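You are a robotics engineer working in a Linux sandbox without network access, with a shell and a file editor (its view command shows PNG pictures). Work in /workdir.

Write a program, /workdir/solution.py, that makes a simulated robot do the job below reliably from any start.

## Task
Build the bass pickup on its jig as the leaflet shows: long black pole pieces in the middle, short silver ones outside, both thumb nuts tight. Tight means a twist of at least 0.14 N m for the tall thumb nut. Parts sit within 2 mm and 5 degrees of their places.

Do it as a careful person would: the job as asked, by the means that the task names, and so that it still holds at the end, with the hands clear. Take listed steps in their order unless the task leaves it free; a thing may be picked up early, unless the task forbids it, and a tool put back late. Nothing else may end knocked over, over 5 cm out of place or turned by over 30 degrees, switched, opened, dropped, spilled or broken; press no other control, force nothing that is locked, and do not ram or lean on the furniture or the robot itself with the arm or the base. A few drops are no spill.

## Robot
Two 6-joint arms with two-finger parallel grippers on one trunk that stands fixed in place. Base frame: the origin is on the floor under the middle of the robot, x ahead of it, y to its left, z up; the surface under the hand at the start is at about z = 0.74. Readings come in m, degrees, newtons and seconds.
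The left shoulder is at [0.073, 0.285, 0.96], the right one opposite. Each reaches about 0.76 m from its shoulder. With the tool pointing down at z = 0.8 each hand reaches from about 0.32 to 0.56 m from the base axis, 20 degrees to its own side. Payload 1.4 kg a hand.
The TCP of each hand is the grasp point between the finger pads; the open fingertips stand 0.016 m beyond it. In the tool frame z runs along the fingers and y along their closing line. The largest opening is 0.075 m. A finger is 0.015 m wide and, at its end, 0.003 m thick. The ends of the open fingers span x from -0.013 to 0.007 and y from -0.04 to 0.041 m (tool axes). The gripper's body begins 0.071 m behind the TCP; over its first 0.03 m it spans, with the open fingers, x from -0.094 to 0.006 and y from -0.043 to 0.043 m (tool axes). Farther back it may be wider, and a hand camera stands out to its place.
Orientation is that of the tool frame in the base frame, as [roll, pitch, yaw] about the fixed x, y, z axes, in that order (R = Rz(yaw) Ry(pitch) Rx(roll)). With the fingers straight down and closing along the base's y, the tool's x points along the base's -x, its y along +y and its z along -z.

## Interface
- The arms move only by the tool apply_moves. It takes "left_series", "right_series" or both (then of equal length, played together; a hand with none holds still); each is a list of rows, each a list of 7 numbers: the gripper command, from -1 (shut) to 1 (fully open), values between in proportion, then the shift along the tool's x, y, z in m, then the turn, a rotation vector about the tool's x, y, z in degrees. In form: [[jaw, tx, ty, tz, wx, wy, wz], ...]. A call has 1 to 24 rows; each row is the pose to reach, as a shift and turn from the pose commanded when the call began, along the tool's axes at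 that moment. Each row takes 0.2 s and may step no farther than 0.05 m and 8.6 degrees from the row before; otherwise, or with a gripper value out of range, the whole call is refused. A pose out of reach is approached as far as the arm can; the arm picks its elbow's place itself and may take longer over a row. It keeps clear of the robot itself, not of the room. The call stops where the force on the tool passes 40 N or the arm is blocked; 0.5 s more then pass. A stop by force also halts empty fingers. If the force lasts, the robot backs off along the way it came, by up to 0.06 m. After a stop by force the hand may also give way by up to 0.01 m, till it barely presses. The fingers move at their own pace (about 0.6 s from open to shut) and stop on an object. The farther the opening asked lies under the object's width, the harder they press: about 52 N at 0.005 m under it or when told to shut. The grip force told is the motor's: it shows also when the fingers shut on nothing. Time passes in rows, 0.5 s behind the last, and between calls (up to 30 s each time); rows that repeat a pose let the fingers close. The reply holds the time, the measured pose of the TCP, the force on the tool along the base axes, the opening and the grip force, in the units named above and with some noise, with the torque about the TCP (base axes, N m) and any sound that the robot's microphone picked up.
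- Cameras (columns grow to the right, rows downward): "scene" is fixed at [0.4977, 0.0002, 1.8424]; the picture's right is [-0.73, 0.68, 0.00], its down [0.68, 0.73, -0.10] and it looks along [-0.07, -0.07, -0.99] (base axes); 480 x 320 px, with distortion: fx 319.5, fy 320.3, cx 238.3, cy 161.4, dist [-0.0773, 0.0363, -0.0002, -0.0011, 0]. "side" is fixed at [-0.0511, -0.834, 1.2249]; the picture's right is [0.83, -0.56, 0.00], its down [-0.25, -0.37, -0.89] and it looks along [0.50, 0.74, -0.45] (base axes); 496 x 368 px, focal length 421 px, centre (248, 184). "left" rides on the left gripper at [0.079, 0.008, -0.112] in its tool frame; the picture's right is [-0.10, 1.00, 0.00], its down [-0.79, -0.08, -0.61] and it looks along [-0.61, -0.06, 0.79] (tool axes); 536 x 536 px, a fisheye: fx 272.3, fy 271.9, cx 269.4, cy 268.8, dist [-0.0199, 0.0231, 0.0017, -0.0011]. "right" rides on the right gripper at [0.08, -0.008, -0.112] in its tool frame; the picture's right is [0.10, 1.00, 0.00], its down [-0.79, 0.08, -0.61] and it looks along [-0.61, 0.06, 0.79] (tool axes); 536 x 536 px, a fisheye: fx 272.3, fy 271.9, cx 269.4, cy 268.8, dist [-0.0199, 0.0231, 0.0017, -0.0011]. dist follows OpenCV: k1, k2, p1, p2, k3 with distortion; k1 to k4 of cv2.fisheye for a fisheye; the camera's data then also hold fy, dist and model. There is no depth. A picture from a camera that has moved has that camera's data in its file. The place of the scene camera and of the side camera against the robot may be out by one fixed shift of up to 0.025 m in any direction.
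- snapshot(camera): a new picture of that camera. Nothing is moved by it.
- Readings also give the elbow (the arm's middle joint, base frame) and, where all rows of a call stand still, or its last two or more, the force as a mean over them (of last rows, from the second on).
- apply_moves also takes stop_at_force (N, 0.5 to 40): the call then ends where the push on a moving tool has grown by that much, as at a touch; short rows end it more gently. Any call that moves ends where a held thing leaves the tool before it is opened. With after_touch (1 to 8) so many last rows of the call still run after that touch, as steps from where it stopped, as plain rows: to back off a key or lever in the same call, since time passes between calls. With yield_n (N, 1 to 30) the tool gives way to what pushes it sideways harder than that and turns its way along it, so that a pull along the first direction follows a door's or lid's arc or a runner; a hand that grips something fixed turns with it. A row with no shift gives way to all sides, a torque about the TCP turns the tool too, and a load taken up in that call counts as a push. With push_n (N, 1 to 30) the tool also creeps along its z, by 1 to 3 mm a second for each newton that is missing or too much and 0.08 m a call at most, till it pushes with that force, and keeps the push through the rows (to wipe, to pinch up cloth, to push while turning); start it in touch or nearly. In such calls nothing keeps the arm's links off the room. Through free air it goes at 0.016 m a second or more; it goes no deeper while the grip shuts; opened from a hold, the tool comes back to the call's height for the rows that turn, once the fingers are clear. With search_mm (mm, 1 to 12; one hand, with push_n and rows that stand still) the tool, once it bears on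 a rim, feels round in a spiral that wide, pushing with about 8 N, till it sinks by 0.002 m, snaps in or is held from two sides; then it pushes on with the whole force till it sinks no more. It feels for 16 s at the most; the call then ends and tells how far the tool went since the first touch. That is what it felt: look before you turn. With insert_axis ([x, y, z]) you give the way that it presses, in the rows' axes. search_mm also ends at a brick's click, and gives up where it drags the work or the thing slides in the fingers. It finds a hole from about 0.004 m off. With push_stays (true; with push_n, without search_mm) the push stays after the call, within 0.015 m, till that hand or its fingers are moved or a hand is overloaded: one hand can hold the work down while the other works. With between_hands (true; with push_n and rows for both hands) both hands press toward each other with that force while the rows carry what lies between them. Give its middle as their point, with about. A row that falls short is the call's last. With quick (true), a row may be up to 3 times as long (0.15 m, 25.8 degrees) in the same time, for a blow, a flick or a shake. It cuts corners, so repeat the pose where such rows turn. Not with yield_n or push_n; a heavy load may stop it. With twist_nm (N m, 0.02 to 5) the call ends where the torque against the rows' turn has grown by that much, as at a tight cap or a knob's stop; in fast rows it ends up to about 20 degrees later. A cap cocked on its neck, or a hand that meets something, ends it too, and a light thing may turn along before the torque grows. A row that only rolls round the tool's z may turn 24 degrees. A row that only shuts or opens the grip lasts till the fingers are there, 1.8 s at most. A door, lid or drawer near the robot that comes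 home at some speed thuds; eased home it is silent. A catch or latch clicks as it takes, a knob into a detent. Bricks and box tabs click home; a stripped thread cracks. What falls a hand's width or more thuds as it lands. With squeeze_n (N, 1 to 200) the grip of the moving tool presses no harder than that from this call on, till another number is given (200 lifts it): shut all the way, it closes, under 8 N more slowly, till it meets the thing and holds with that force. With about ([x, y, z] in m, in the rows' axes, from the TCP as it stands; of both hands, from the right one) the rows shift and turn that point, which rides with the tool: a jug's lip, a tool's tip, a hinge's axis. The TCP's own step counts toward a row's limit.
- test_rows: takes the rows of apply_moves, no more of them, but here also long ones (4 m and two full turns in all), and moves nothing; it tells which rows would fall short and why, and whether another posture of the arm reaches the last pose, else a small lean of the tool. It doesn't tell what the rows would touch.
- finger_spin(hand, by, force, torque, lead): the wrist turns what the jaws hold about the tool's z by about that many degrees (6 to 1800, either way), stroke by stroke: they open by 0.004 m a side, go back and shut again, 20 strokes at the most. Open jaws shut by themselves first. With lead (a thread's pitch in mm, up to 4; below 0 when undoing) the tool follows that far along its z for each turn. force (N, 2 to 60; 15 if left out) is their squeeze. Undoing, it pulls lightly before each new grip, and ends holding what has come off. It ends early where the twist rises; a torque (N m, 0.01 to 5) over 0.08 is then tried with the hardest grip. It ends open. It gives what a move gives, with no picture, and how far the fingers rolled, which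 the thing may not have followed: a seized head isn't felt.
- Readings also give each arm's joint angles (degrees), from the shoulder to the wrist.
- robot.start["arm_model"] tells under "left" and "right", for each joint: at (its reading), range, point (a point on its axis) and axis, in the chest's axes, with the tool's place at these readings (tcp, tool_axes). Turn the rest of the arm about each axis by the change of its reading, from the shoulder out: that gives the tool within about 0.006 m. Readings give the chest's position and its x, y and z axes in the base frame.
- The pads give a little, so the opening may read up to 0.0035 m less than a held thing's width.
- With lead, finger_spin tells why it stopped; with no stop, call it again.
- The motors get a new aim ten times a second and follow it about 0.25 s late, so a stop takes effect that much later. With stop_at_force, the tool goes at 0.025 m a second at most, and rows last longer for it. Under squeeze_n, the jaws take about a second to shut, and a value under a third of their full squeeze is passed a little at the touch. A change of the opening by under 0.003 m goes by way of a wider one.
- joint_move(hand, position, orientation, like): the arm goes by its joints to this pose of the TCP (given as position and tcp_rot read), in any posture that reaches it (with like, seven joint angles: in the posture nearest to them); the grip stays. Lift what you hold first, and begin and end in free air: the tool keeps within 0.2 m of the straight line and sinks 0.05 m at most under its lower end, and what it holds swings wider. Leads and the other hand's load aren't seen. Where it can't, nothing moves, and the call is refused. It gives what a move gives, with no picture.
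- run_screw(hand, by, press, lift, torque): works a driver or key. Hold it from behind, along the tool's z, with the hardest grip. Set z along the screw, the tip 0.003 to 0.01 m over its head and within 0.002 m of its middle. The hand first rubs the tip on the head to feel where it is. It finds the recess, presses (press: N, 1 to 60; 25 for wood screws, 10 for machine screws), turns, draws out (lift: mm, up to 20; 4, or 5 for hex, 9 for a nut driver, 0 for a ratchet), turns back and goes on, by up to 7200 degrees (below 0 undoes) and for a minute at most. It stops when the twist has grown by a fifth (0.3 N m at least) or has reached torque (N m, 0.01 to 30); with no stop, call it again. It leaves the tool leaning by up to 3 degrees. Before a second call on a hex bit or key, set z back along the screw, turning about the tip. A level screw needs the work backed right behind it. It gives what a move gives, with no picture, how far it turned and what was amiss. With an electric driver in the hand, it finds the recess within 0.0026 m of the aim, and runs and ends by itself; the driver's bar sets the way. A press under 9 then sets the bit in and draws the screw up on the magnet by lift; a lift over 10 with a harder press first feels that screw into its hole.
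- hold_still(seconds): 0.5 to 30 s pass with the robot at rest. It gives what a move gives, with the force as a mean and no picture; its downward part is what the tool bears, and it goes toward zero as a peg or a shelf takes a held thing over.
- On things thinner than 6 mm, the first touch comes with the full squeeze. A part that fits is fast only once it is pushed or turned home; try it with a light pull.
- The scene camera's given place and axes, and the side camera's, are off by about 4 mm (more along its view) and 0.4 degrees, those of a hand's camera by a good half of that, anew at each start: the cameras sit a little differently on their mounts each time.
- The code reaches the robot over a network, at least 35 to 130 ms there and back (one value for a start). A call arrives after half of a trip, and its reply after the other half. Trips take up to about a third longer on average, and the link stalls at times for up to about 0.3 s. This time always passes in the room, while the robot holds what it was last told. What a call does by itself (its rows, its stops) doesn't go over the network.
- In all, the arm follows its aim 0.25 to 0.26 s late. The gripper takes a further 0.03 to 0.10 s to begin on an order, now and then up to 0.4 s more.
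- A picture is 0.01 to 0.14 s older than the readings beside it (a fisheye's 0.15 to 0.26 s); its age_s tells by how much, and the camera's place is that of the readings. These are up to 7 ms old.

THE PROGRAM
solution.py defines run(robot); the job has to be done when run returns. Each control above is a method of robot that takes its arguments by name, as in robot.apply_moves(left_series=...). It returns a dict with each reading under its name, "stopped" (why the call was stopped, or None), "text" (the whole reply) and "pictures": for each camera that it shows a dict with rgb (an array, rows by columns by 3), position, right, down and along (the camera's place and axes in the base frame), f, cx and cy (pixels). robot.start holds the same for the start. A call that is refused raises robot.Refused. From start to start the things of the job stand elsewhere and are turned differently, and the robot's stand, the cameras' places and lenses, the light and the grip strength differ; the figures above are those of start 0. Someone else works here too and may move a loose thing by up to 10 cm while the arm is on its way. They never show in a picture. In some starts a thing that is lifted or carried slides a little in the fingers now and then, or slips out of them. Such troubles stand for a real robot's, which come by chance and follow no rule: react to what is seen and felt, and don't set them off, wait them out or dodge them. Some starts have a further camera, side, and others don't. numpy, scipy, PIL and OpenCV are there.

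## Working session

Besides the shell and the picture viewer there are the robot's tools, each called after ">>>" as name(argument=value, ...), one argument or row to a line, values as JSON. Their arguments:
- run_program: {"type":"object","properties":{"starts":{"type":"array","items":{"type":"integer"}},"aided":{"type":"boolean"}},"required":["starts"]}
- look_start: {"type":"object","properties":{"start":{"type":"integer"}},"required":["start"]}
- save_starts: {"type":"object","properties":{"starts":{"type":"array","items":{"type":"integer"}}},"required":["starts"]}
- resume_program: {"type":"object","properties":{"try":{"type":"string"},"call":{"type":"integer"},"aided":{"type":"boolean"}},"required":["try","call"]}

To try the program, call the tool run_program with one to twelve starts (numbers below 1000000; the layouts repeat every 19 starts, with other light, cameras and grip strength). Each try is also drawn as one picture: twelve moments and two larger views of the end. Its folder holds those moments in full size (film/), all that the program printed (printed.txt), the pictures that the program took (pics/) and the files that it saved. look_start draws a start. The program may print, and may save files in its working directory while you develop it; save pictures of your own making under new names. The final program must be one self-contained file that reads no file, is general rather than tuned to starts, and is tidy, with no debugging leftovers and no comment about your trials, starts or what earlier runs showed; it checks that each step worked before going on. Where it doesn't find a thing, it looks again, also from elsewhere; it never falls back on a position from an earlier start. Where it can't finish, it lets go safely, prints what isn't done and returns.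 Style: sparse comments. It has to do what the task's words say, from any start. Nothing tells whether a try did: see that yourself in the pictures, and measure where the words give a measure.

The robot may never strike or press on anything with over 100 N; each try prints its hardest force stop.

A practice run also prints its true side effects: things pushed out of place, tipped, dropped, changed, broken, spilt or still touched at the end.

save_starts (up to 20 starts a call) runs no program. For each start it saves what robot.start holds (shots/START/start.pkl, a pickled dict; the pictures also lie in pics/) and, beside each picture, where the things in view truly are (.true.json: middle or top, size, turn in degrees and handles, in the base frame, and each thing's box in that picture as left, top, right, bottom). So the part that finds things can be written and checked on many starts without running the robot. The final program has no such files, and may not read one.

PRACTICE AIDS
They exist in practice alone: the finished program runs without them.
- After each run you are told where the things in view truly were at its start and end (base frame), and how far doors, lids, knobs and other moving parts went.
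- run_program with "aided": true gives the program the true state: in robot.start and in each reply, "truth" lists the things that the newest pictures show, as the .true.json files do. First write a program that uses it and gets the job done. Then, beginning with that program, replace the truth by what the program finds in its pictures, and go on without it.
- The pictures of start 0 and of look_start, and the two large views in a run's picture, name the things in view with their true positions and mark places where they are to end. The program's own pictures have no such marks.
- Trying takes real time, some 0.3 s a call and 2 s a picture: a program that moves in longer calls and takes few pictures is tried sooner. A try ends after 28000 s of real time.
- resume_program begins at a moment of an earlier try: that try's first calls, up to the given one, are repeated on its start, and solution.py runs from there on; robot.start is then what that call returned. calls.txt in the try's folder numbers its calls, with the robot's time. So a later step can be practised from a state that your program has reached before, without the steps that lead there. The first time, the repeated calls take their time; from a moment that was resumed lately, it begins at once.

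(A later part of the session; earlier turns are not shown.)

```bash
cd /workdir/runs/; tail -1 021_start*/dbg.txt | grep cpu | tr '\n' ' '; sed -n '/DONE 14/,$p' 021_start2/dbg.txt | grep -v "   see\| aim " | cut -c1-175 | head -130
```

```text
 480 DONE 14 shell
 480 checkpoint
 481 way nut(507,-386,-0.2,0,0.1) <right w20@0 p20 y0 o34 c0.2> <right w20@0 p20 y-15 o34 c0.4> False
 489 grasp [ 0.28 -0.69  0.14 -0.19 -0.16  0.33]
 490 width 18.5
 506 tap [ 0.33 -0.07 -3.43  0.03 -0.49  1.07] True
 507 lowered [ 0.28 -0.21  5.96  0.12 -0.43  0.11]
 507 strokes -135.0 0.0
 508 wind None lag [ 0.08  1.19 -1.4   1.11  0.45  0.94] [-0.15, 0.14, 0.05] 18.5
 508 turned 119.68 5.93
 511 nut 0.59 5.67
 514 wind None lag [-0.    1.07 -1.01  0.76  0.07  0.94] [-0.21, 0.2, 0.03] 18.3
 514 turned 138.05 5.47
 519 wind None lag [ 0.07  0.99 -1.09  0.88  0.15  0.87] [0.04, -0.06, 0.05] 18.1
 519 turned 136.52 5.17
 523 wind None lag [ 0.2   0.94 -0.54  0.24  0.36  0.91] [0.08, -0.27, 0.04] 18.5
 523 turned 135.04 4.87
 526 nut 0.64 4.91
 528 wind None lag [ 0.15  1.31 -1.2   0.99 -0.01  1.19] [-0.06, 0.07, 0.03] 18.2
 528 turned 134.55 4.6
 532 wind None lag [-0.07  0.92 -0.49  0.21 -0.08  0.57] [0.05, -0.18, 0.03] 18.3
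 532 turned 135.14 4.3
 537 wind None lag [ 0.25  0.82 -0.62  0.5   0.29  0.98] [-0.02, -0.1, 0.03] 18.4
 537 turned 136.1 3.99
 540 nut 0.62 3.93
 544 wind None lag [ 0.02  0.53 -0.27  0.1   0.22  0.45] [-0.1, -0.04, 0.02] 18.4
 544 turned 135.85 3.65
 548 wind None lag [ 0.1   0.84 -0.43  0.18  0.29  0.67] [-0.13, 0.07, -0.02] 18.2
 548 turned 135.23 3.35
 553 wind None lag [ 0.07  0.65 -0.04 -0.32  0.61  0.56] [0.02, -0.12, 0.03] 18.4
 553 turned 134.19 3.05
 556 nut 0.65 2.99
 559 wind None lag [-0.1   0.71 -0.45  0.23  0.28  0.46] [0.02, -0.04, 0.06] 18.5
 559 turned 135.17 2.71
 564 wind None lag [ 0.07  0.59 -0.17  0.02  0.38  0.77] [-0.08, -0.03, 0.02] 18.0
 564 turned 135.68 2.41
 569 wind None lag [-0.04  0.93 -0.67  0.41  0.21  0.9 ] [-0.22, 0.18, 0.04] 18.4
 569 turned 135.39 2.11
 572 nut 0.65 2.09
 574 wind None lag [ 0.14  0.62  0.12 -0.25 -0.03  0.72] [-0.21, 0.1, 0.0] 18.3
 574 turned 135.3 1.8
 580 wind None lag [ 0.13  0.83 -0.5   0.26  0.75  1.37] [-0.22, 0.28, 0.08] 18.4
 580 turned 134.14 1.5
 584 wind None lag [-0.02  1.12 -0.79  0.42  0.16  1.13] [-0.22, 0.25, 0.08] 17.9
 584 turned 134.75 1.2
 587 nut 0.64 1.18
 590   ! apply_moves stopped in row 6 (right hand): the torque grew by the amount asked; the commanded pose is now the measured one ['stopped in row 6 (right hand): the torque
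 590 wind stopped in row 6 (right hand): the torque grew by the amount asked; the commanded pose is now the measured one lag [  3.27   6.74 -12.28  17.82  28.46  97.49] [0.14,
 590 turned 37.47 1.11
 593 nut 0.65 1.2
 597   ! apply_moves stopped in row 3 (right hand): the torque grew by the amount asked; the commanded pose is now the measured one ['stopped in row 3 (right hand): the torque
 597 wind stopped in row 3 (right hand): the torque grew by the amount asked; the commanded pose is now the measured one lag [  3.99   2.17  -2.95   3.39  36.18 136.93] [-0.09
 597 turned 1.67 1.16
 600 nut 0.65 1.15
 603 probe 2 2.27 [-0.13 -0.67  1.42 -1.85 -0.76  2.9 ] [-0.04, -0.21, 0.09] 18.5
 604 probe 4 4.49 [-0.08 -0.65  1.36 -1.78 -0.57  2.73] [-0.01, -0.12, 0.11] 18.5
 605 probe 6 6.41 [-0.06 -0.72  1.51 -1.94 -0.42  2.85] [-0.16, -0.07, 0.08] 18.5
 606 probe 8 8.51 [-0.04 -0.67  1.38 -1.83 -0.22  2.76] [-0.13, -0.17, 0.11] 18.5
 607 probe 10 10.74 [-0.05 -0.56  1.17 -1.59 -0.12  2.48] [0.1, 0.03, 0.11] 18.5
 608 probe 12 12.01 [-0.02 -0.64  1.33 -1.85  0.05  3.24] [-0.08, -0.12, 0.23] 18.5
 609 probe 14 13.71 [ 0.06 -0.7   1.43 -2.    0.29  3.62] [0.0, -0.04, 0.28] 17.9
 610 probe 16 15.61 [ 0.07 -0.64  1.29 -1.86  0.44  3.7 ] [-0.05, -0.05, 0.3] 17.9
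 611 probe 18 17.47 [ 0.06 -0.6   1.24 -1.83  0.62  3.87] [-0.06, -0.06, 0.33] 17.9
 612 probe 20 19.38 [ 0.15 -0.64  1.32 -1.93  0.82  4.04] [-0.05, 0.0, 0.38] 17.9
 613 probe 22 21.37 [ 0.14 -0.7   1.44 -2.06  0.92  4.12] [-0.07, -0.03, 0.4] 17.9
 614 probe 24 23.43 [ 0.1  -0.83  1.68 -2.27  0.92  4.13] [-0.03, -0.04, 0.42] 17.9
 615 probe 26 25.26 [ 0.14 -0.32  0.6  -1.2   1.06  4.2 ] [-0.07, 0.05, 0.46] 17.9
 616 probe 28 27.11 [ 0.17 -0.34  0.73 -1.35  1.18  4.38] [-0.04, -0.02, 0.45] 18.0
 617 probe 30 30.85 [ 0.11 -0.52  1.03 -1.46  0.81  2.75] [0.09, -0.26, 0.14] 18.4
 619 DONE 15 nut
 619 checkpoint
 619 way nut(460,-397,-0.1,0,0.0) <right w20@0 p30 y60 o34 c0.5> <right w20@0 p30 y-15 o34 c1.7> False
 654 grasp [-1.45  8.13 -4.47 -0.64 -0.33 -1.3 ]
 655 width 0.0
 657 MISHAP the fingers missed the nut
 658 search_at [ 0.46 -0.4   0.75] nut
 662   found nut(469,-402,5.7,163,77.4) 0.52 -0.23350555 0.7243376
 662 way nut(469,-402,5.7,163,77.4) <right w20@0 p-35 y180 o34 c1.1> <right w20@0 p-35 y105 o34 c1.3> (array([ 0.31, -0.12]), np.float64(0.0))
 697 grasp [-3.36  0.56 -1.29 -0.08 -1.03 -0.94]
 698 width 18.5
 712 way nut(311,-125,-0.0,106,0.0) <left w20@0 p25 y-165 o34 c0.3> <left w20@0 p25 y-75 o34 c0.7> False
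 724 grasp [ 0.34  0.21  0.01  0.09 -0.3   0.08]
 725 width 18.1
 735 tap [ 0.46  0.36 -3.39  1.1   0.65 -3.01] True
 736 lowered [ 0.72  0.42  5.8   0.41  0.24 -0.65]
 736 strokes -187.5 -52.5
 737 wind None lag [-0.12  0.82 -0.73  0.46 -0.5  -0.4 ] [0.0, 0.03, 0.03] 18.1
 737 turned 111.72 5.95
 740 nut 0.48 5.66
 744 wind None lag [-0.16  0.63 -0.06 -0.01 -0.36 -0.79] [-0.05, 0.04, 0.06] 18.3
 744 turned 134.68 5.47
 750 wind None lag [-0.12  0.62 -0.54  0.45 -0.47 -0.62] [0.15, 0.37, 0.04] 18.3
 750 turned 135.22 5.17
 755 wind None lag [-0.09  1.12 -1.04  0.77 -0.58 -1.15] [0.09, 0.24, 0.07] 18.5
 755 turned 134.28 4.88
 758 nut 0.54 4.81
 762 wind None lag [-0.16  0.5  -0.3   0.05 -0.61 -0.54] [-0.02, 0.0, 0.05] 18.5
 762 turned 134.83 4.54
 767 wind None lag [-0.14  0.52 -0.04 -0.25 -0.6  -0.52] [0.0, 0.03, 0.05] 18.5
 767 turned 134.59 4.24
 773 wind None lag [-0.16  0.78 -0.72  0.37 -0.7  -0.86] [0.08, 0.31, 0.04] 18.4
 773 turned 134.7 3.94
 776 nut 0.52 3.8
 779 wind None lag [-0.12  1.14 -1.26  0.96 -0.48 -1.14] [0.1, 0.28, 0.06] 18.5
 779 turned 135.15 3.55
 785 wind None lag [-0.25  0.37  0.05 -0.2  -0.43 -0.45] [0.07, 0.17, 0.02] 18.1
 785 turned 134.26 3.26
 792 wind None lag [ 0.04  0.39 -0.35 -3.08 -1.51 -0.84] [0.02, -0.03, 0.03] 0.1
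 792 turned 136.53 2.95
 795 nut 0.53 3.01
 798 wind None lag [-0.15  0.46  0.07 -0.44 -0.48 -0.4 ] [-0.05, -0.14, -0.03] 17.9
 798 turned 134.57 2.69
 805 wind None lag [-0.22  0.43 -0.83 -2.48 -0.69 -0.87] [0.01, -0.04, 0.01] 0.0
 805 turned 132.69 2.39
 811 wind None lag [-0.23  0.46  0.19 -0.45 -0.21 -0.56] [-0.12, -0.25, 0.03] 18.5
 811 turned 135.13 2.09
 814 nut 0.5 2.28
 817 wind None lag [-0.13  0.39  0.16 -0.38 -0.37 -0.49] [-0.13, -0.15, 0.02] 18.1
 817 turned 134.66 1.9
 822 wind None lag [-0.16  1.05 -0.98  0.63 -0.27 -0.94] [0.04, 0.14, 0.02] 18.4
 822 turned 134.47 1.61
 828 wind None lag [-0.19  0.73 -0.61  0.39 -0.54 -0.96] [0.03, 0.16, 0.07] 18.5
 828 turned 134.27 1.31
 831 nut 0.57 1.26
 835   ! apply_moves stopped in row 19 (left hand): the torque grew by the amount asked; the commanded pose is now the measured one ['stopped in row 19 (left hand): the torque
 835 wind stopped in row 19 (left hand): the torque grew by the amount asked; the commanded pose is now the measured one lag [-0.3   2.09 -2.94  3.48 -1.12 -6.75] [0.09, -0.08
 835 turned 129.94 0.99
 838 nut 0.5 1.03
 840   ! apply_moves stopped in row 2 (left hand): the torque grew by the amount asked; the commanded pose is now the measured one ['stopped in row 2 (left hand): the torque g
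 840 wind stopped in row 2 (left hand): the torque grew by the amount asked; the commanded pose is now the measured one lag [  -7.48   -0.22    1.57   -2.31  -47.19 -138.7 ] [tail: option used in invalid context -- 1
```

View /workdir/runs/021_start2/film.png

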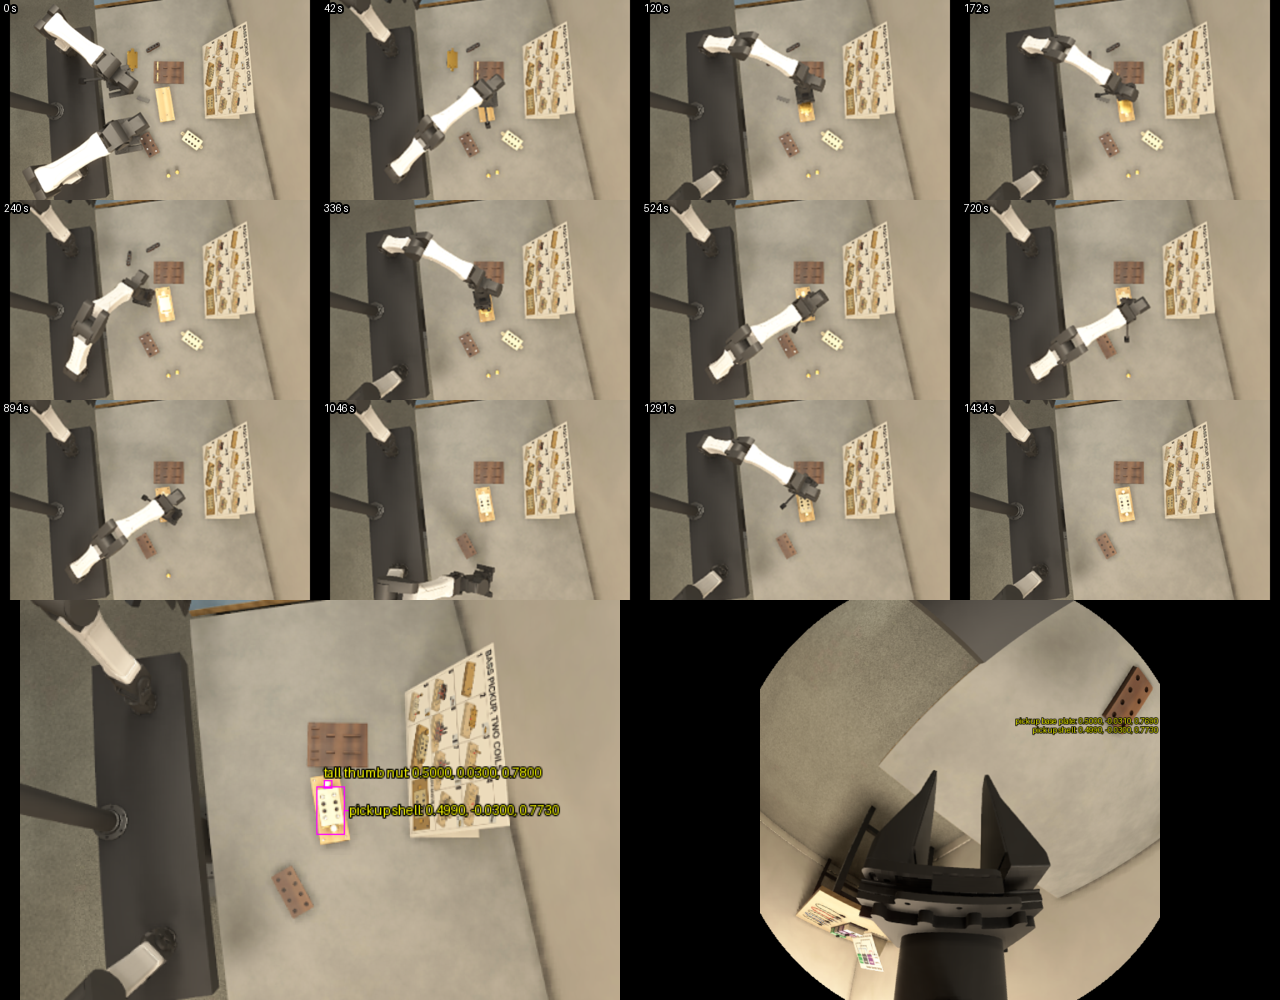

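```bash
cd /workdir/runs/; for s in 0 2 3 6 8 13 15 17; do tail -n1 021_start$s/dbg.txt; done; sed -n '/ 838 nut/,$p' 021_start2/dbg.txt | grep  "probe" | cut -c1-175; grep "the torque grew" 021_start{2,13,15}/dbg.txt | grep wind | sed 's/stopped in row/row/; s/the torque grew.*lag//' | cut -c1-200;  grep -h "turned" 021_start13/dbg.txt | awk '{printf "%s/%s ", $3,$4}'; echo; grep -h " nut 0" 021_start13/dbg.txt | awk '{printf "%s/%s ", $3,$4}'; echo;  grep -h "turned" 021_start15/dbg.txt | awk '{printf "%s/%s ", $3,$4}'; grep -h "  ! " 021_start2/dbg.txt | tail -n2
```

```text
 615 cpu 168.89 real 1387.44
 865 cpu 167.34 real 4049.87
 295 cpu 101.75 real 822.07
1051 cpu 320.55 real 4209.29
 915 cpu 336.46 real 3185.46
1040 cpu 201.11 real 4019.06
 818 cpu 171.21 real 2953.55
 461 cpu 174.96 real 1135.14
 847 probe 2 0.45 [-0.02 -0.49  2.09 -2.48 -0.22 -2.57] [0.02, 0.02, 0.13] 18.4
 848 probe 4 2.26 [ 0.08 -0.44  1.95 -2.44 -0.43 -2.8 ] [-0.01, -0.05, 0.2] 18.4
 849 probe 6 4.2 [-0.03 -0.3   1.73 -2.3  -0.6  -2.93] [-0.04, -0.09, 0.2] 18.5
 850 probe 8 6.44 [-0.03 -0.46  2.04 -2.55 -0.65 -2.75] [-0.09, -0.08, 0.17] 18.6
 851 probe 10 8.03 [-0.09 -0.54  2.2  -2.77 -0.87 -3.22] [-0.16, -0.1, 0.23] 18.6
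 852 probe 12 10.05 [-0.13 -0.48  2.03 -2.59 -1.03 -3.2 ] [-0.16, -0.11, 0.2] 18.6
 853 probe 14 11.91 [-0.12 -0.56  2.25 -2.85 -1.1  -3.43] [-0.11, -0.09, 0.27] 18.6
 854 probe 16 14.25 [-0.07 -0.55  2.28 -2.83 -1.05 -3.09] [-0.13, -0.11, 0.25] 18.5
 855 probe 18 15.99 [-0.12 -0.21  1.57 -2.17 -1.21 -3.25] [-0.16, -0.09, 0.28] 18.5
 856 probe 20 17.88 [-0.15 -0.2   1.57 -2.19 -1.35 -3.38] [-0.11, -0.08, 0.33] 18.5
 857 probe 22 19.91 [-0.16 -0.14  1.45 -2.04 -1.36 -3.33] [-0.08, -0.09, 0.29] 18.5
 858 probe 24 21.73 [-0.14 -0.14  1.43 -2.05 -1.34 -3.47] [-0.13, -0.1, 0.32] 18.5
 859 probe 26 23.49 [-0.15 -0.23  1.53 -2.11 -1.43 -3.72] [-0.1, -0.04, 0.34] 18.5
 860 probe 28 25.33 [-0.14 -0.26  1.61 -2.19 -1.42 -3.86] [-0.11, -0.04, 0.4] 18.5
 861 probe 30 27.32 [-0.11 -0.27  1.64 -2.2  -1.32 -3.83] [-0.14, -0.04, 0.4] 18.5
021_start2/dbg.txt: 590 wind row 6 (right hand):  [  3.27   6.74 -12.28  17.82  28.46  97.49] [0.14, 0.07, -0.02] 18.4
021_start2/dbg.txt: 597 wind row 3 (right hand):  [  3.99   2.17  -2.95   3.39  36.18 136.93] [-0.09, 0.3, -0.19] 18.4
021_start2/dbg.txt: 835 wind row 19 (left hand):  [-0.3   2.09 -2.94  3.48 -1.12 -6.75] [0.09, -0.08, -0.13] 18.5
021_start2/dbg.txt: 840 wind row 2 (left hand):  [  -7.48   -0.22    1.57   -2.31  -47.19 -138.7 ] [0.14, 0.04, -0.11] 17.8
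021_start13/dbg.txt: 820 wind row 17 (right hand):  [  1.33   9.42 -18.54  20.49   7.78  28.31] [0.2, -0.03, 0.01] 18.7
021_start13/dbg.txt: 828 wind row 12 (right hand):  [  1.9   10.78 -21.84  25.14  10.18  34.42] [0.23, 0.01, 0.1] 18.6
021_start13/dbg.txt: 912 wind row 9 (right hand):  [  5.98  11.66 -25.5   26.58  28.58  37.34] [0.17, -0.01, -0.06] 18.5
021_start13/dbg.txt: 961 wind row 10 (right hand):  [  5.69  11.39 -24.64  25.77  26.85  35.73] [0.16, -0.01, -0.06] 18.6
021_start13/dbg.txt: 976 wind row 5 (right hand):  [ 10.66  10.42 -22.49  22.57  49.87  60.26] [-0.05, 0.2, -0.07] 18.6
021_start13/dbg.txt:1027 wind row 6 (right hand):  [  9.39  12.1  -24.18  24.96  43.97  51.86] [0.01, 0.11, -0.1] 18.5
021_start13/dbg.txt:1034 wind row 6 (right hand):  [ 12.84   6.98 -12.78  12.75  61.36  72.56] [0.06, 0.04, -0.07] 18.5
021_start15/dbg.txt: 650 wind row 9 (right hand):  [ 0.42  3.22 -5.21 10.36 17.81 80.51] [0.04, 0.07, -0.14] 18.5
021_start15/dbg.txt: 656 wind row 3 (right hand):  [  0.69   0.62   0.2   -1.51  26.93 133.77] [-0.06, 0.29, -0.04] 18.3
021_start15/dbg.txt: 804 wind row 9 (right hand):  [  6.91  14.92 -29.52  34.28  36.73  85.04] [0.04, 0.16, -0.05] 18.2
021_start15/dbg.txt: 811 wind row 3 (right hand):  [ 10.45   1.23  -1.62   1.26  56.26 141.02] [0.05, -0.1, -0.22] 18.3
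103.92/5.97 133.81/5.31 132.74/5.02 134.13/4.72 134.29/4.28 134.29/3.98 134.36/3.68 131.51/3.31 133.97/3.01 131.95/2.72 135.97/2.46 136.41/2.16 106.81/1.92 103.6/1.61 89.51/6.0 88.11/5.35 88.32/5.15 88.26/4.96 89.04/4.52 87.5/4.33 88.5/4.13 87.77/3.74 88.37/3.54 49.54/3.43 88.73/3.45 90.44/3.25 89.89/3.05 90.99/2.67 89.71/2.47 89.25/2.27 88.77/2.09 54.41/1.97 89.54/1.87 23.91/1.78 91.21/1.7 91.12/1.5 91.14/1.15 91.89/0.94 90.88/0.74 91.54/0.48 91.23/0.27 35.79/0.19 13.31/0.28 
0.61/5.37 0.61/4.48 0.62/3.55 0.6/2.79 0.59/1.78 0.6/1.6 0.51/5.24 0.54/4.57 0.55/3.8 0.54/3.79 0.47/2.75 0.53/2.29 0.49/2.14 0.47/1.81 0.55/1.98 0.57/1.25 0.49/0.64 0.54/0.39 0.51/0.47 
104.56/5.97 135.37/5.47 135.23/5.17 136.12/4.87 135.77/4.45 135.18/4.15 134.09/3.85 133.8/3.58 136.48/3.28 135.72/2.98 135.07/2.71 135.38/2.41 135.57/2.1 135.06/1.78 134.48/1.48 133.98/1.19 53.92/1.02 2.01/1.08 112.39/5.95 135.72/5.21 135.87/4.91 135.2/4.61 133.82/4.09 134.21/3.8 136.24/3.49 134.51/3.18 135.12/2.88 136.27/2.58 134.69/2.2 137.23/1.89 135.13/1.59 137.27/1.27 134.97/0.97 134.5/0.67 53.38/0.57 1.12/0.6  835   ! apply_moves stopped in row 19 (left hand): the torque grew by the amount asked; the commanded pose is now the measured one ['stopped in row 19 (left hand): the torque grew by the amount asked; the commanded pose is now the measured one']
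 840   ! apply_moves stopped in row 2 (left hand): the torque grew by the amount asked; the commanded pose is now the measured one ['stopped in row 2 (left hand): the torque grew by the amount asked; the commanded pose is now the measured one']
```

```bash
cd /workdir/runs/; for s in 0 2 3 6 8 13 15 17; do echo "== $s"; grep "DONE\|MISHAP\|way\| tap \|grasp" 021_start$s/dbg.txt | python3 -c "
import sys,re
out=[];last=0;taps=''
for l in sys.stdin:
    w=l.split()
    if w[1]=='way':
        g=re.findall(r'<(\w)\w+ (w\S+) (p\S+) \S+ \S+ (c[\d.]+)>',l); out.append('%s[%s %s %s %s/%s%s]'%(w[2].split('(')[0][:2],g[0][0],g[0][1],g[0][2],g[0][3][1:],g[1][3][1:],'' if l.strip().endswith('False') else ' via'));start=int(w[0])
    elif w[1]=='grasp': out[-1]+='g%d'%(int(w[0])-start)
    elif w[1]=='tap': out[-1]+='+' if 'True' in l else '-'
    elif w[1]=='DONE': out[-1]+='=%d'%(int(w[0])-start)
    else: out[-1]+='!'
print(' '.join(out))
"; done
```

```text
== 0
pl[r w34@39 p10 0.1/0.3]g8+=23 sp[r w8@0 p35 2.0/1.2]g9+=36 sp[l w8@0 p35 0.7/1.7]g10+=27 ba[r w21@0 p35 2.2/1.1]g12+=29 co[r w21@0 p15 0.1/0.4]g8+=29 co[l w21@0 p5 0.0/0.0 via]g11 co[r w21@0 p-15 0.3/1.1]g35! co[r w21@0 p-15 0.3/1.1]g33! co[r w21@0 p-15 0.3/1.1]g37! co[r w21@0 p-15 0.3/1.1]g39! co[r w21@0 p-10 0.3/1.2]! co[r w21@0 p-15 0.3/1.1]g38!!!
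== 2
pl[l w34@39 p25 0.7/1.1]g11+=30 sp[l w8@0 p25 0.3/1.1]g11+=38 sp[l w8@0 p35 0.7/2.0]g13+=33 ba[r w21@0 p25 0.3/1.4]g12+=29 co[l w21@0 p35 0.7/2.1]g9+=28 co[l w21@0 p30 0.5/1.6]g8+=24 lo[r w10@0 p25 0.3/0.5]g10+=29 lo[r w10@0 p20 0.2/0.4]g13+=29 lo[r w10@0 p25 0.3/0.9]g9+=25 lo[r w10@0 p20 0.2/0.6]g12+=27 sh[r w10@0 p25 0.3/0.5]g10-+=36 sh[r w10@0 p20 0.2/0.3]g8+=23 sh[r w10@0 p30 0.5/0.8]g11+=29 sh[r w10@0 p25 0.3/0.5]g11+=27 sh[r w59@0 p35 1.4/1.0]g14+=31 nu[r w20@0 p20 0.2/0.4]g8+=138 nu[r w20@0 p30 0.5/1.7]g35! nu[r w20@0 p-35 1.1/1.3 via]g35 nu[l w20@0 p25 0.3/0.7]g12+=151
== 3
pl[l w34@39 p5 0.1/1.0]g11+=34 sp[l w8@0 p20 0.4/0.8]g8+=24 sp[l w8@0 p25 0.6/1.1]g10+=27 ba[l w21@0 p30 0.9/1.6]g8+=31 co[l w21@0 p-5 0.2/1.9]g8+=27 co[l w47@0 p40 2.2/1.7 via]g10! co[l w47@0 p40 2.3/1.7 via]g9! co[l w47@0 p40 2.3/1.7 via]g9! co[l w47@0 p40 2.7/1.7 via]g9! co[l w47@0 p45 2.5/2.0 via]g11! co[l w47@0 p45 3.1/2.0 via]g9! co[l w47@0 p45 3.2/2.0 via]g9!!!!
== 6
pl[l w34@39 p5 0.0/0.0]g10+=33 sp[l w8@0 p5 0.0/0.5]g11+=34 sp[l w8@0 p10 0.0/0.5]g10+=28 ba[l w21@0 p5 0.0/0.4]g9-+=63 co[l w21@0 p15 0.2/0.2]g8+=35 co[l w21@0 p40 1.5/1.4]g9+=30 lo[l w10@0 p5 0.0/0.0]g10+=27 lo[l w10@0 p5 0.0/0.1]g8! lo[l w10@0 p0 0.2/0.1]g12+=32 lo[l w10@0 p15 0.2/0.1]g20-+=47 lo[l w10@0 p-40 1.7/2.0]g9-+=44 sh[l w10@0 p5 0.0/0.1]g9+=28 sh[l w10@0 p5 0.0/0.1]g8+=23 sh[l w10@0 p5 0.0/0.0]g10+=25 sh[l w10@0 p15 0.3/0.2]g8+=25 sh[r w59@0 p40 1.0/1.8]g15------------! sh[l w59@0 p5 0.0/0.0]g11------------! sh[l w59@0 p5 0.0/0.0]g10-+! sh[l w59@0 p5 0.0/0.0]g11+! sh[l w59@0 p10 0.2/0.0]g9+! sh[l w59@0 p-5 0.1/0.1]g21+!!
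== 8
pl[l w34@39 p-20 0.5/2.5]g14+=35 sp[l w8@0 p30 0.6/1.6]g9+=25 sp[l w8@0 p40 1.1/2.8]g11+=39 ba[l w21@0 p45 1.7/3.0]! ba[l w21@0 p45 1.3/3.0]g10------------!!! ba[l w21@0 p45 1.3/3.0]g8+=33 co[l w21@0 p50 1.6/3.4]! co[l w47@0 p50 3.9/2.3 via]g9 co[l w21@0 p50 1.6/3.4]g8------------! co[l w21@0 p50 1.6/3.3]g8------------!!!
== 13
pl[l w34@39 p-5 0.1/0.6]g14+=46 sp[l w8@0 p20 0.5/0.8]g10+=42 sp[l w8@0 p25 0.7/1.2]g11-+=41 ba[r w21@22 p40 2.1/1.0 via]g16 ba[l w21@0 p-15 0.3/1.2]g13+=36 co[l w21@0 p-15 0.3/1.4]g13+=32 co[l w21@0 p45 2.2/1.8]g10+=31 lo[r w10@0 p35 0.7/1.1]g12+=29 lo[r w10@0 p30 0.5/0.8]g9+=24 lo[l w10@0 p35 1.0/0.7]g16+=33 lo[r w10@0 p30 0.5/1.1]g18+=41 sh[r w10@0 p30 0.5/1.1]g11+=36 sh[r w10@0 p25 0.3/0.8]g15------------! sh[l w10@0 p25 0.3/0.6]g9+=28 sh[l w10@0 p30 0.9/0.5]g8+=29 sh[r w10@0 p35 0.7/1.2]g20+=37 sh[r w59@0 p35 0.7/2.0]g10+=25 nu[r w20@0 p30 0.5/1.1]g10+=110 nu[r w20@0 p45 1.3/3.0]g9+=206
== 15
pl[l w34@39 p15 0.4/0.1]g22+=41 sp[l w8@0 p10 0.0/0.6]g10+=31 sp[l w8@0 p20 0.2/0.9]g8+=31 ba[l w21@0 p15 0.1/0.6]g18+=42 co[l w21@0 p20 0.2/0.5]g8+=29 co[l w21@0 p15 0.1/0.6]g10+=27 lo[l w10@0 p20 0.2/0.3]g10+=29 lo[l w10@0 p0 0.1/0.2]g19+=37 lo[l w10@0 p20 0.2/0.3]g9+=24 lo[l w10@0 p15 0.3/0.1]g14+=31 sh[r w10@0 p20 0.2/0.3]g9+=32 sh[r w10@0 p0 0.0/0.2]g10+=27 sh[l w10@0 p15 0.1/0.2]g13+=30 sh[r w10@0 p55 1.6/2.1]g27+=45 sh[r w59@0 p30 0.7/0.5]g11+=26 nu[r w20@0 p15 0.1/0.1]g13+=124 nu[r w20@0 p30 0.5/0.9]g33+=155
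== 17
pl[l w2@39 p35 1.0/0.7 via]g10 pl[r w34@39 p5 0.0/0.0]g12+=27 sp[r w8@0 p30 1.0/1.0]g15+=36 sp[l w8@0 p20 0.2/1.1]g10+=28 ba[r w21@0 p25 0.8/0.7]g16+=43 co[r w21@0 p10 0.0/0.2]g33! co[l w21@0 p25 0.3/1.0]g11+=27 co[r w21@0 p10 0.0/0.7]g35! co[r w21@0 p10 0.0/0.7]g35!!!
```

```bash
cd /workdir/runs/; grep -A14 "way coil" 021_start17/dbg.txt | head -16 | cut -c1-200; grep -B1 -A8 "619 way nut" 021_start2/dbg.txt | cut -c1-200; python3 - <<'EOF'
import numpy as np
np.set_printoptions(precision=2,suppress=True,linewidth=200)
for run,a,b in (('021_start17',172,186),('021_start2',620,634)):
    for l in open(run+'/moves.txt'):
        w=l.split();v=np.array(w[:-1],float)
        if a<=v[0]<=b: print(w[-1],int(v[0]),'q',v[3:9].round(0),'cmd',v[9:15],'got',v[21:27])
EOF
```

```text
 192 way coil(267,72,0.2,8,0.1) <right w21@0 p10 y0 o35 c0.0> <right w21@0 p10 y180 o35 c0.2> False
 196    see 194 r coil:0.58(2.4,0.3)
 197    see 196 r coil:0.58(0.5,0.1)
 197   ! apply_moves None ["right hand out of reach, approached as far as the arm can: row 2 (row 2: the arm would meet the robot's body; short by 0.007 m and 0.0 degrees)"]
 199    see 198 r coil:0.58(0.5,0.1)
 199   ! apply_moves None ["right hand out of reach, approached as far as the arm can: row 1 (row 1: the arm would meet the robot's body; short by 0.01 m and 1.0 degrees)"]
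 200   ! apply_moves None ["right hand out of reach, approached as far as the arm can: row 1 (row 1: the arm would meet the robot's body; short by 0.008 m and 0.0 degrees)"]
 201   ! apply_moves None ["right hand out of reach, approached as far as the arm can: row 1 (row 1: the arm would meet the robot's body; short by 0.009 m and 1.0 degrees)"]
 202   ! apply_moves None ["right hand out of reach, approached as far as the arm can: row 1 (row 1: the arm would meet the robot's body; short by 0.009 m and 1.0 degrees)"]
 203   ! apply_moves None ["right hand out of reach, approached as far as the arm can: row 1 (row 1: the arm would meet the robot's body; short by 0.009 m and 1.0 degrees)"]
 204   ! apply_moves None ["right hand out of reach, approached as far as the arm can: row 1 (row 1: the arm would meet the robot's body; short by 0.009 m and 1.0 degrees)"]
 206    see 205 r coil:0.60(0.2,0.0)
 206   ! apply_moves None ["right hand out of reach, approached as far as the arm can: row 1 (row 1: the arm would meet the robot's body; short by 0.009 m and 1.0 degrees)"]
 207   ! apply_moves None ["right hand out of reach, approached as far as the arm can: row 1 (row 1: the arm would meet the robot's body; short by 0.009 m and 1.0 degrees)"]
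 208   ! apply_moves None ["right hand out of reach, approached as far as the arm can: row 1 (row 1: the arm would meet the robot's body; short by 0.009 m and 1.0 degrees)"]
--
 619 checkpoint
 619 way nut(460,-397,-0.1,0,0.0) <right w20@0 p30 y60 o34 c0.5> <right w20@0 p30 y-15 o34 c1.7> False
 623    see 621 r nut:0.70(0.9,0.1)
 627    see 623 r nut:0.69(1.0,0.1)
 634    see 627 r nut:0.35(0.6,0.1)
 641    see 634 r nut:0.14(1.4,0.2)
 648    see 641 r nut:0.13(1.5,0.2)
 654    see 648 r nut:0.10(1.4,0.2)
 654 grasp [-1.45  8.13 -4.47 -0.64 -0.33 -1.3 ]
 655 width 0.0
nudge 172 q [ 26.  42.  91.  35.  70. -64.] cmd [ 0.    0.31  0.   -0.76 -0.56 -0.32] got [-0.2   0.38  0.12 -0.31 -0.58 -0.56]
nudge 174 q [ 26.  42.  91.  35.  69. -64.] cmd [ 0.   -0.25  0.   -0.61  0.24  0.52] got [-0.03 -0.05  0.   -0.38  0.19  0.69]
nudge 176 q [ 26.  42.  91.  35.  69. -63.] cmd [ 0.   -0.19  0.   -0.29 -0.27 -0.39] got [ 0.   -0.05 -0.21  0.25 -0.35 -0.71]
nudge 178 q [ 26.  42.  91.  35.  69. -64.] cmd [ 0.    0.    0.   -0.3   0.38  0.57] got [ 0.01 -0.09  0.06 -0.74  0.68  0.57]
nudge 180 q [ 26.  42.  91.  34.  69. -64.] cmd [ 0.    0.    0.    0.44 -0.55  0.  ] got [-0.02  0.07 -0.04  1.06 -0.81 -0.06]
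nudge 182 q [ 26.  42.  91.  35.  69. -64.] cmd [ 0.    0.    0.   -0.64  0.48  0.  ] got [ 0.05 -0.03  0.05 -0.41  0.82 -0.02]
nudge 184 q [ 26.  42.  91.  35.  70. -64.] cmd [ 0.    0.    0.   -0.38 -0.95  0.  ] got [-0.08  0.03  0.05 -0.49 -0.75  0.01]
go 620 q [ 24.  46.  72.  47.  78. -37.] cmd [-44.27 -12.23  23.29  -1.37 -16.52 -39.85] got [-43.94  -9.02  18.96   1.52 -16.14 -40.83]
go 622 q [-20.  37.  90.  49.  61. -78.] cmd [-0.28  0.8   7.33 -9.83 -0.34  1.  ] got [-0.03  2.27  4.46 -7.27 -0.08 -0.11]
nudge 624 q [-20.  40.  95.  42.  61. -78.] cmd [-0.26 -1.22  2.12 -1.7   0.    1.17] got [-0.23  0.   -0.64  0.69  0.03 -0.17]
nudge 625 q [-20.  40.  94.  42.  61. -78.] cmd [ 0.   -1.16  2.63 -2.23  0.    1.33] got [ 0.14  0.06 -0.26 -0.03 -0.02  0.22]
go 626 q [-20.  40.  94.  42.  61. -78.] cmd [-0.17  0.17  4.46 -5.65 -0.27  1.04] got [-0.19  1.16  1.14 -3.21 -0.37  0.18]
nudge 628 q [-20.  41.  95.  39.  61. -78.] cmd [-0.14  0.    2.37 -1.55  0.    0.66] got [ 0.02  0.18 -0.29  0.63 -0.11 -0.08]
nudge 629 q [-20.  41.  95.  40.  61. -78.] cmd [-0.21  0.    2.33 -1.78  0.    0.61] got [-0.05  0.31 -0.42  0.7  -0.2  -0.09]
nudge 630 q [-20.  41.  94.  40.  61. -78.] cmd [-0.17  0.    2.17 -1.8   0.33  0.55] got [ 0.17  0.34 -0.57  0.89 -0.02 -0.04]
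nudge 631 q [-20.  42.  94.  41.  61. -78.] cmd [-0.36  0.    2.12 -1.96  0.27  0.42] got [-0.11  0.29 -0.39  0.71 -0.15 -0.21]
nudge 632 q [-20.  42.  94.  42.  61. -79.] cmd [-0.2  -0.89  3.42 -3.69  0.56  0.88] got [-0.14 -0.03  0.21  0.02  0.03 -0.07]
nudge 633 q [-20.  42.  94.  42.  61. -79.] cmd [ 0.   -0.9   3.25 -3.77  0.67  1.02] got [ 0.06 -0.16  0.36 -0.32  0.04  0.48]
```

```bash
cd /workdir/runs/; grep -h "  ! " 021_start*/dbg.txt | sed 's/^ *[0-9]* *//; s/[0-9.]\+/N/g' | cut -c1-150 | sort | uniq -c | sort -rn | head -12; sed -n '/DONE 4/,$p' 021_start3/dbg.txt | head -22 | cut -c1-170; cd ../dev; ls ../runs/021_start3/ov | tail -n 32 | tr '\n' ' '; python3 ov.py 021_start3 178 180 183 195 200 202 -z 2.2
```

```text
    152 ! apply_moves None ["right hand out of reach, approached as far as the arm can: row N (row N: the arm would meet the robot's body; short by N m and N 
     61 ! apply_moves None ['right hand out of reach, approached as far as the arm can: row N (row N: joint N at its end (N is at the shoulder); short by N m 
     13 ! apply_moves stopped in row N (right hand): the torque grew by the amount asked; the commanded pose is now the measured one ['stopped in row N (right
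      9 ! apply_moves None ['right hand out of reach, approached as far as the arm can: row N (row N: joint N, N at its end (N is at the shoulder); short by N
      2 ! apply_moves stopped in row N (left hand): the torque grew by the amount asked; the commanded pose is now the measured one ['stopped in row N (left h
      2 ! apply_moves stopped in row N (left hand): the held thing left the tool; the commanded pose is now the measured one ['stopped in row N (left hand): t
      1 ! apply_moves None ['right hand out of reach, approached as far as the arm can: row N (row N: the arm would meet the other arm; short by N m and N deg
      1 ! apply_moves None ['left hand out of reach, approached as far as the arm can: row N (row N: the arm would meet the other arm; short by N m and N degr
      1 ! apply_moves None ["right hand out of reach, approached as far as the arm can: row N (row N: the arm can't take that pose from this posture; short by
 177 DONE 4 coil
 177 checkpoint
 178 way coil(662,196,-0.2,62,0.1) <left w47@0 p40 y180 o54 c2.2> <left w47@0 p40 y180 o54 c1.7> (array([0.46, 0.2 ]), np.float64(90.0))
 182    see 180 l jig:0.70(1.1,0.1) coil:0.74(0.3,0.1)
 185    see 182 l jig:0.56(1.0,0.1) coil:0.72(0.1,0.1)
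 188    see 185 l jig:0.58(0.9,0.1) coil:0.70(0.1,0.1)
 188    see 188 l jig:0.58(0.6,0.1) coil:0.68(0.2,0.1)
 188 grasp [ 0.8  -0.1  -0.34  0.19 -0.13  0.61]
 189 width 0.0
 191 MISHAP the fingers missed the coil
 192 search_at [0.66 0.2  0.75] coil
 196   found coil(666,193,0.0,61,0.1) 0.62 -1.2769322 0.19668198
 196 way coil(666,193,0.0,61,0.1) <left w47@0 p40 y180 o54 c2.3> <left w47@0 p40 y180 o54 c1.7> (array([0.46, 0.2 ]), np.float64(90.0))
 200    see 198 l jig:0.72(1.2,0.2) coil:0.74(0.4,0.0)
 203    see 200 l jig:0.57(1.2,0.1) coil:0.75(0.1,0.1)
 205    see 203 l jig:0.53(1.4,0.2) coil:0.67(0.6,0.1)
 205    see 205 l jig:0.62(0.2,0.0) coil:0.69(0.2,0.1)
 205 grasp [-0.19 -0.11 -0.86  0.26  0.13  0.35]
 206 width 0.0
 208 MISHAP the fingers missed the coil
 209 search_at [0.67 0.19 0.75] coil
 213   found coil(668,190,0.0,62,0.1) 0.6 -1.2725469 0.17624211
0171.pkl 0173.pkl 0177.pkl 0180.pkl 0182.pkl 0185.pkl 0188.pkl 0198.pkl 0200.pkl 0203.pkl 0205.pkl 0215.pkl 0217.pkl 0220.pkl 0222.pkl 0232.pkl 0234.pkl 0237.pkl 0239.pkl 0249.pkl 0251.pkl 0254.pkl 0256.pkl 0258.pkl 0268.pkl 0270.pkl 0273.pkl 0275.pkl 0285.pkl 0287.pkl 0290.pkl 0292.pkl 
```

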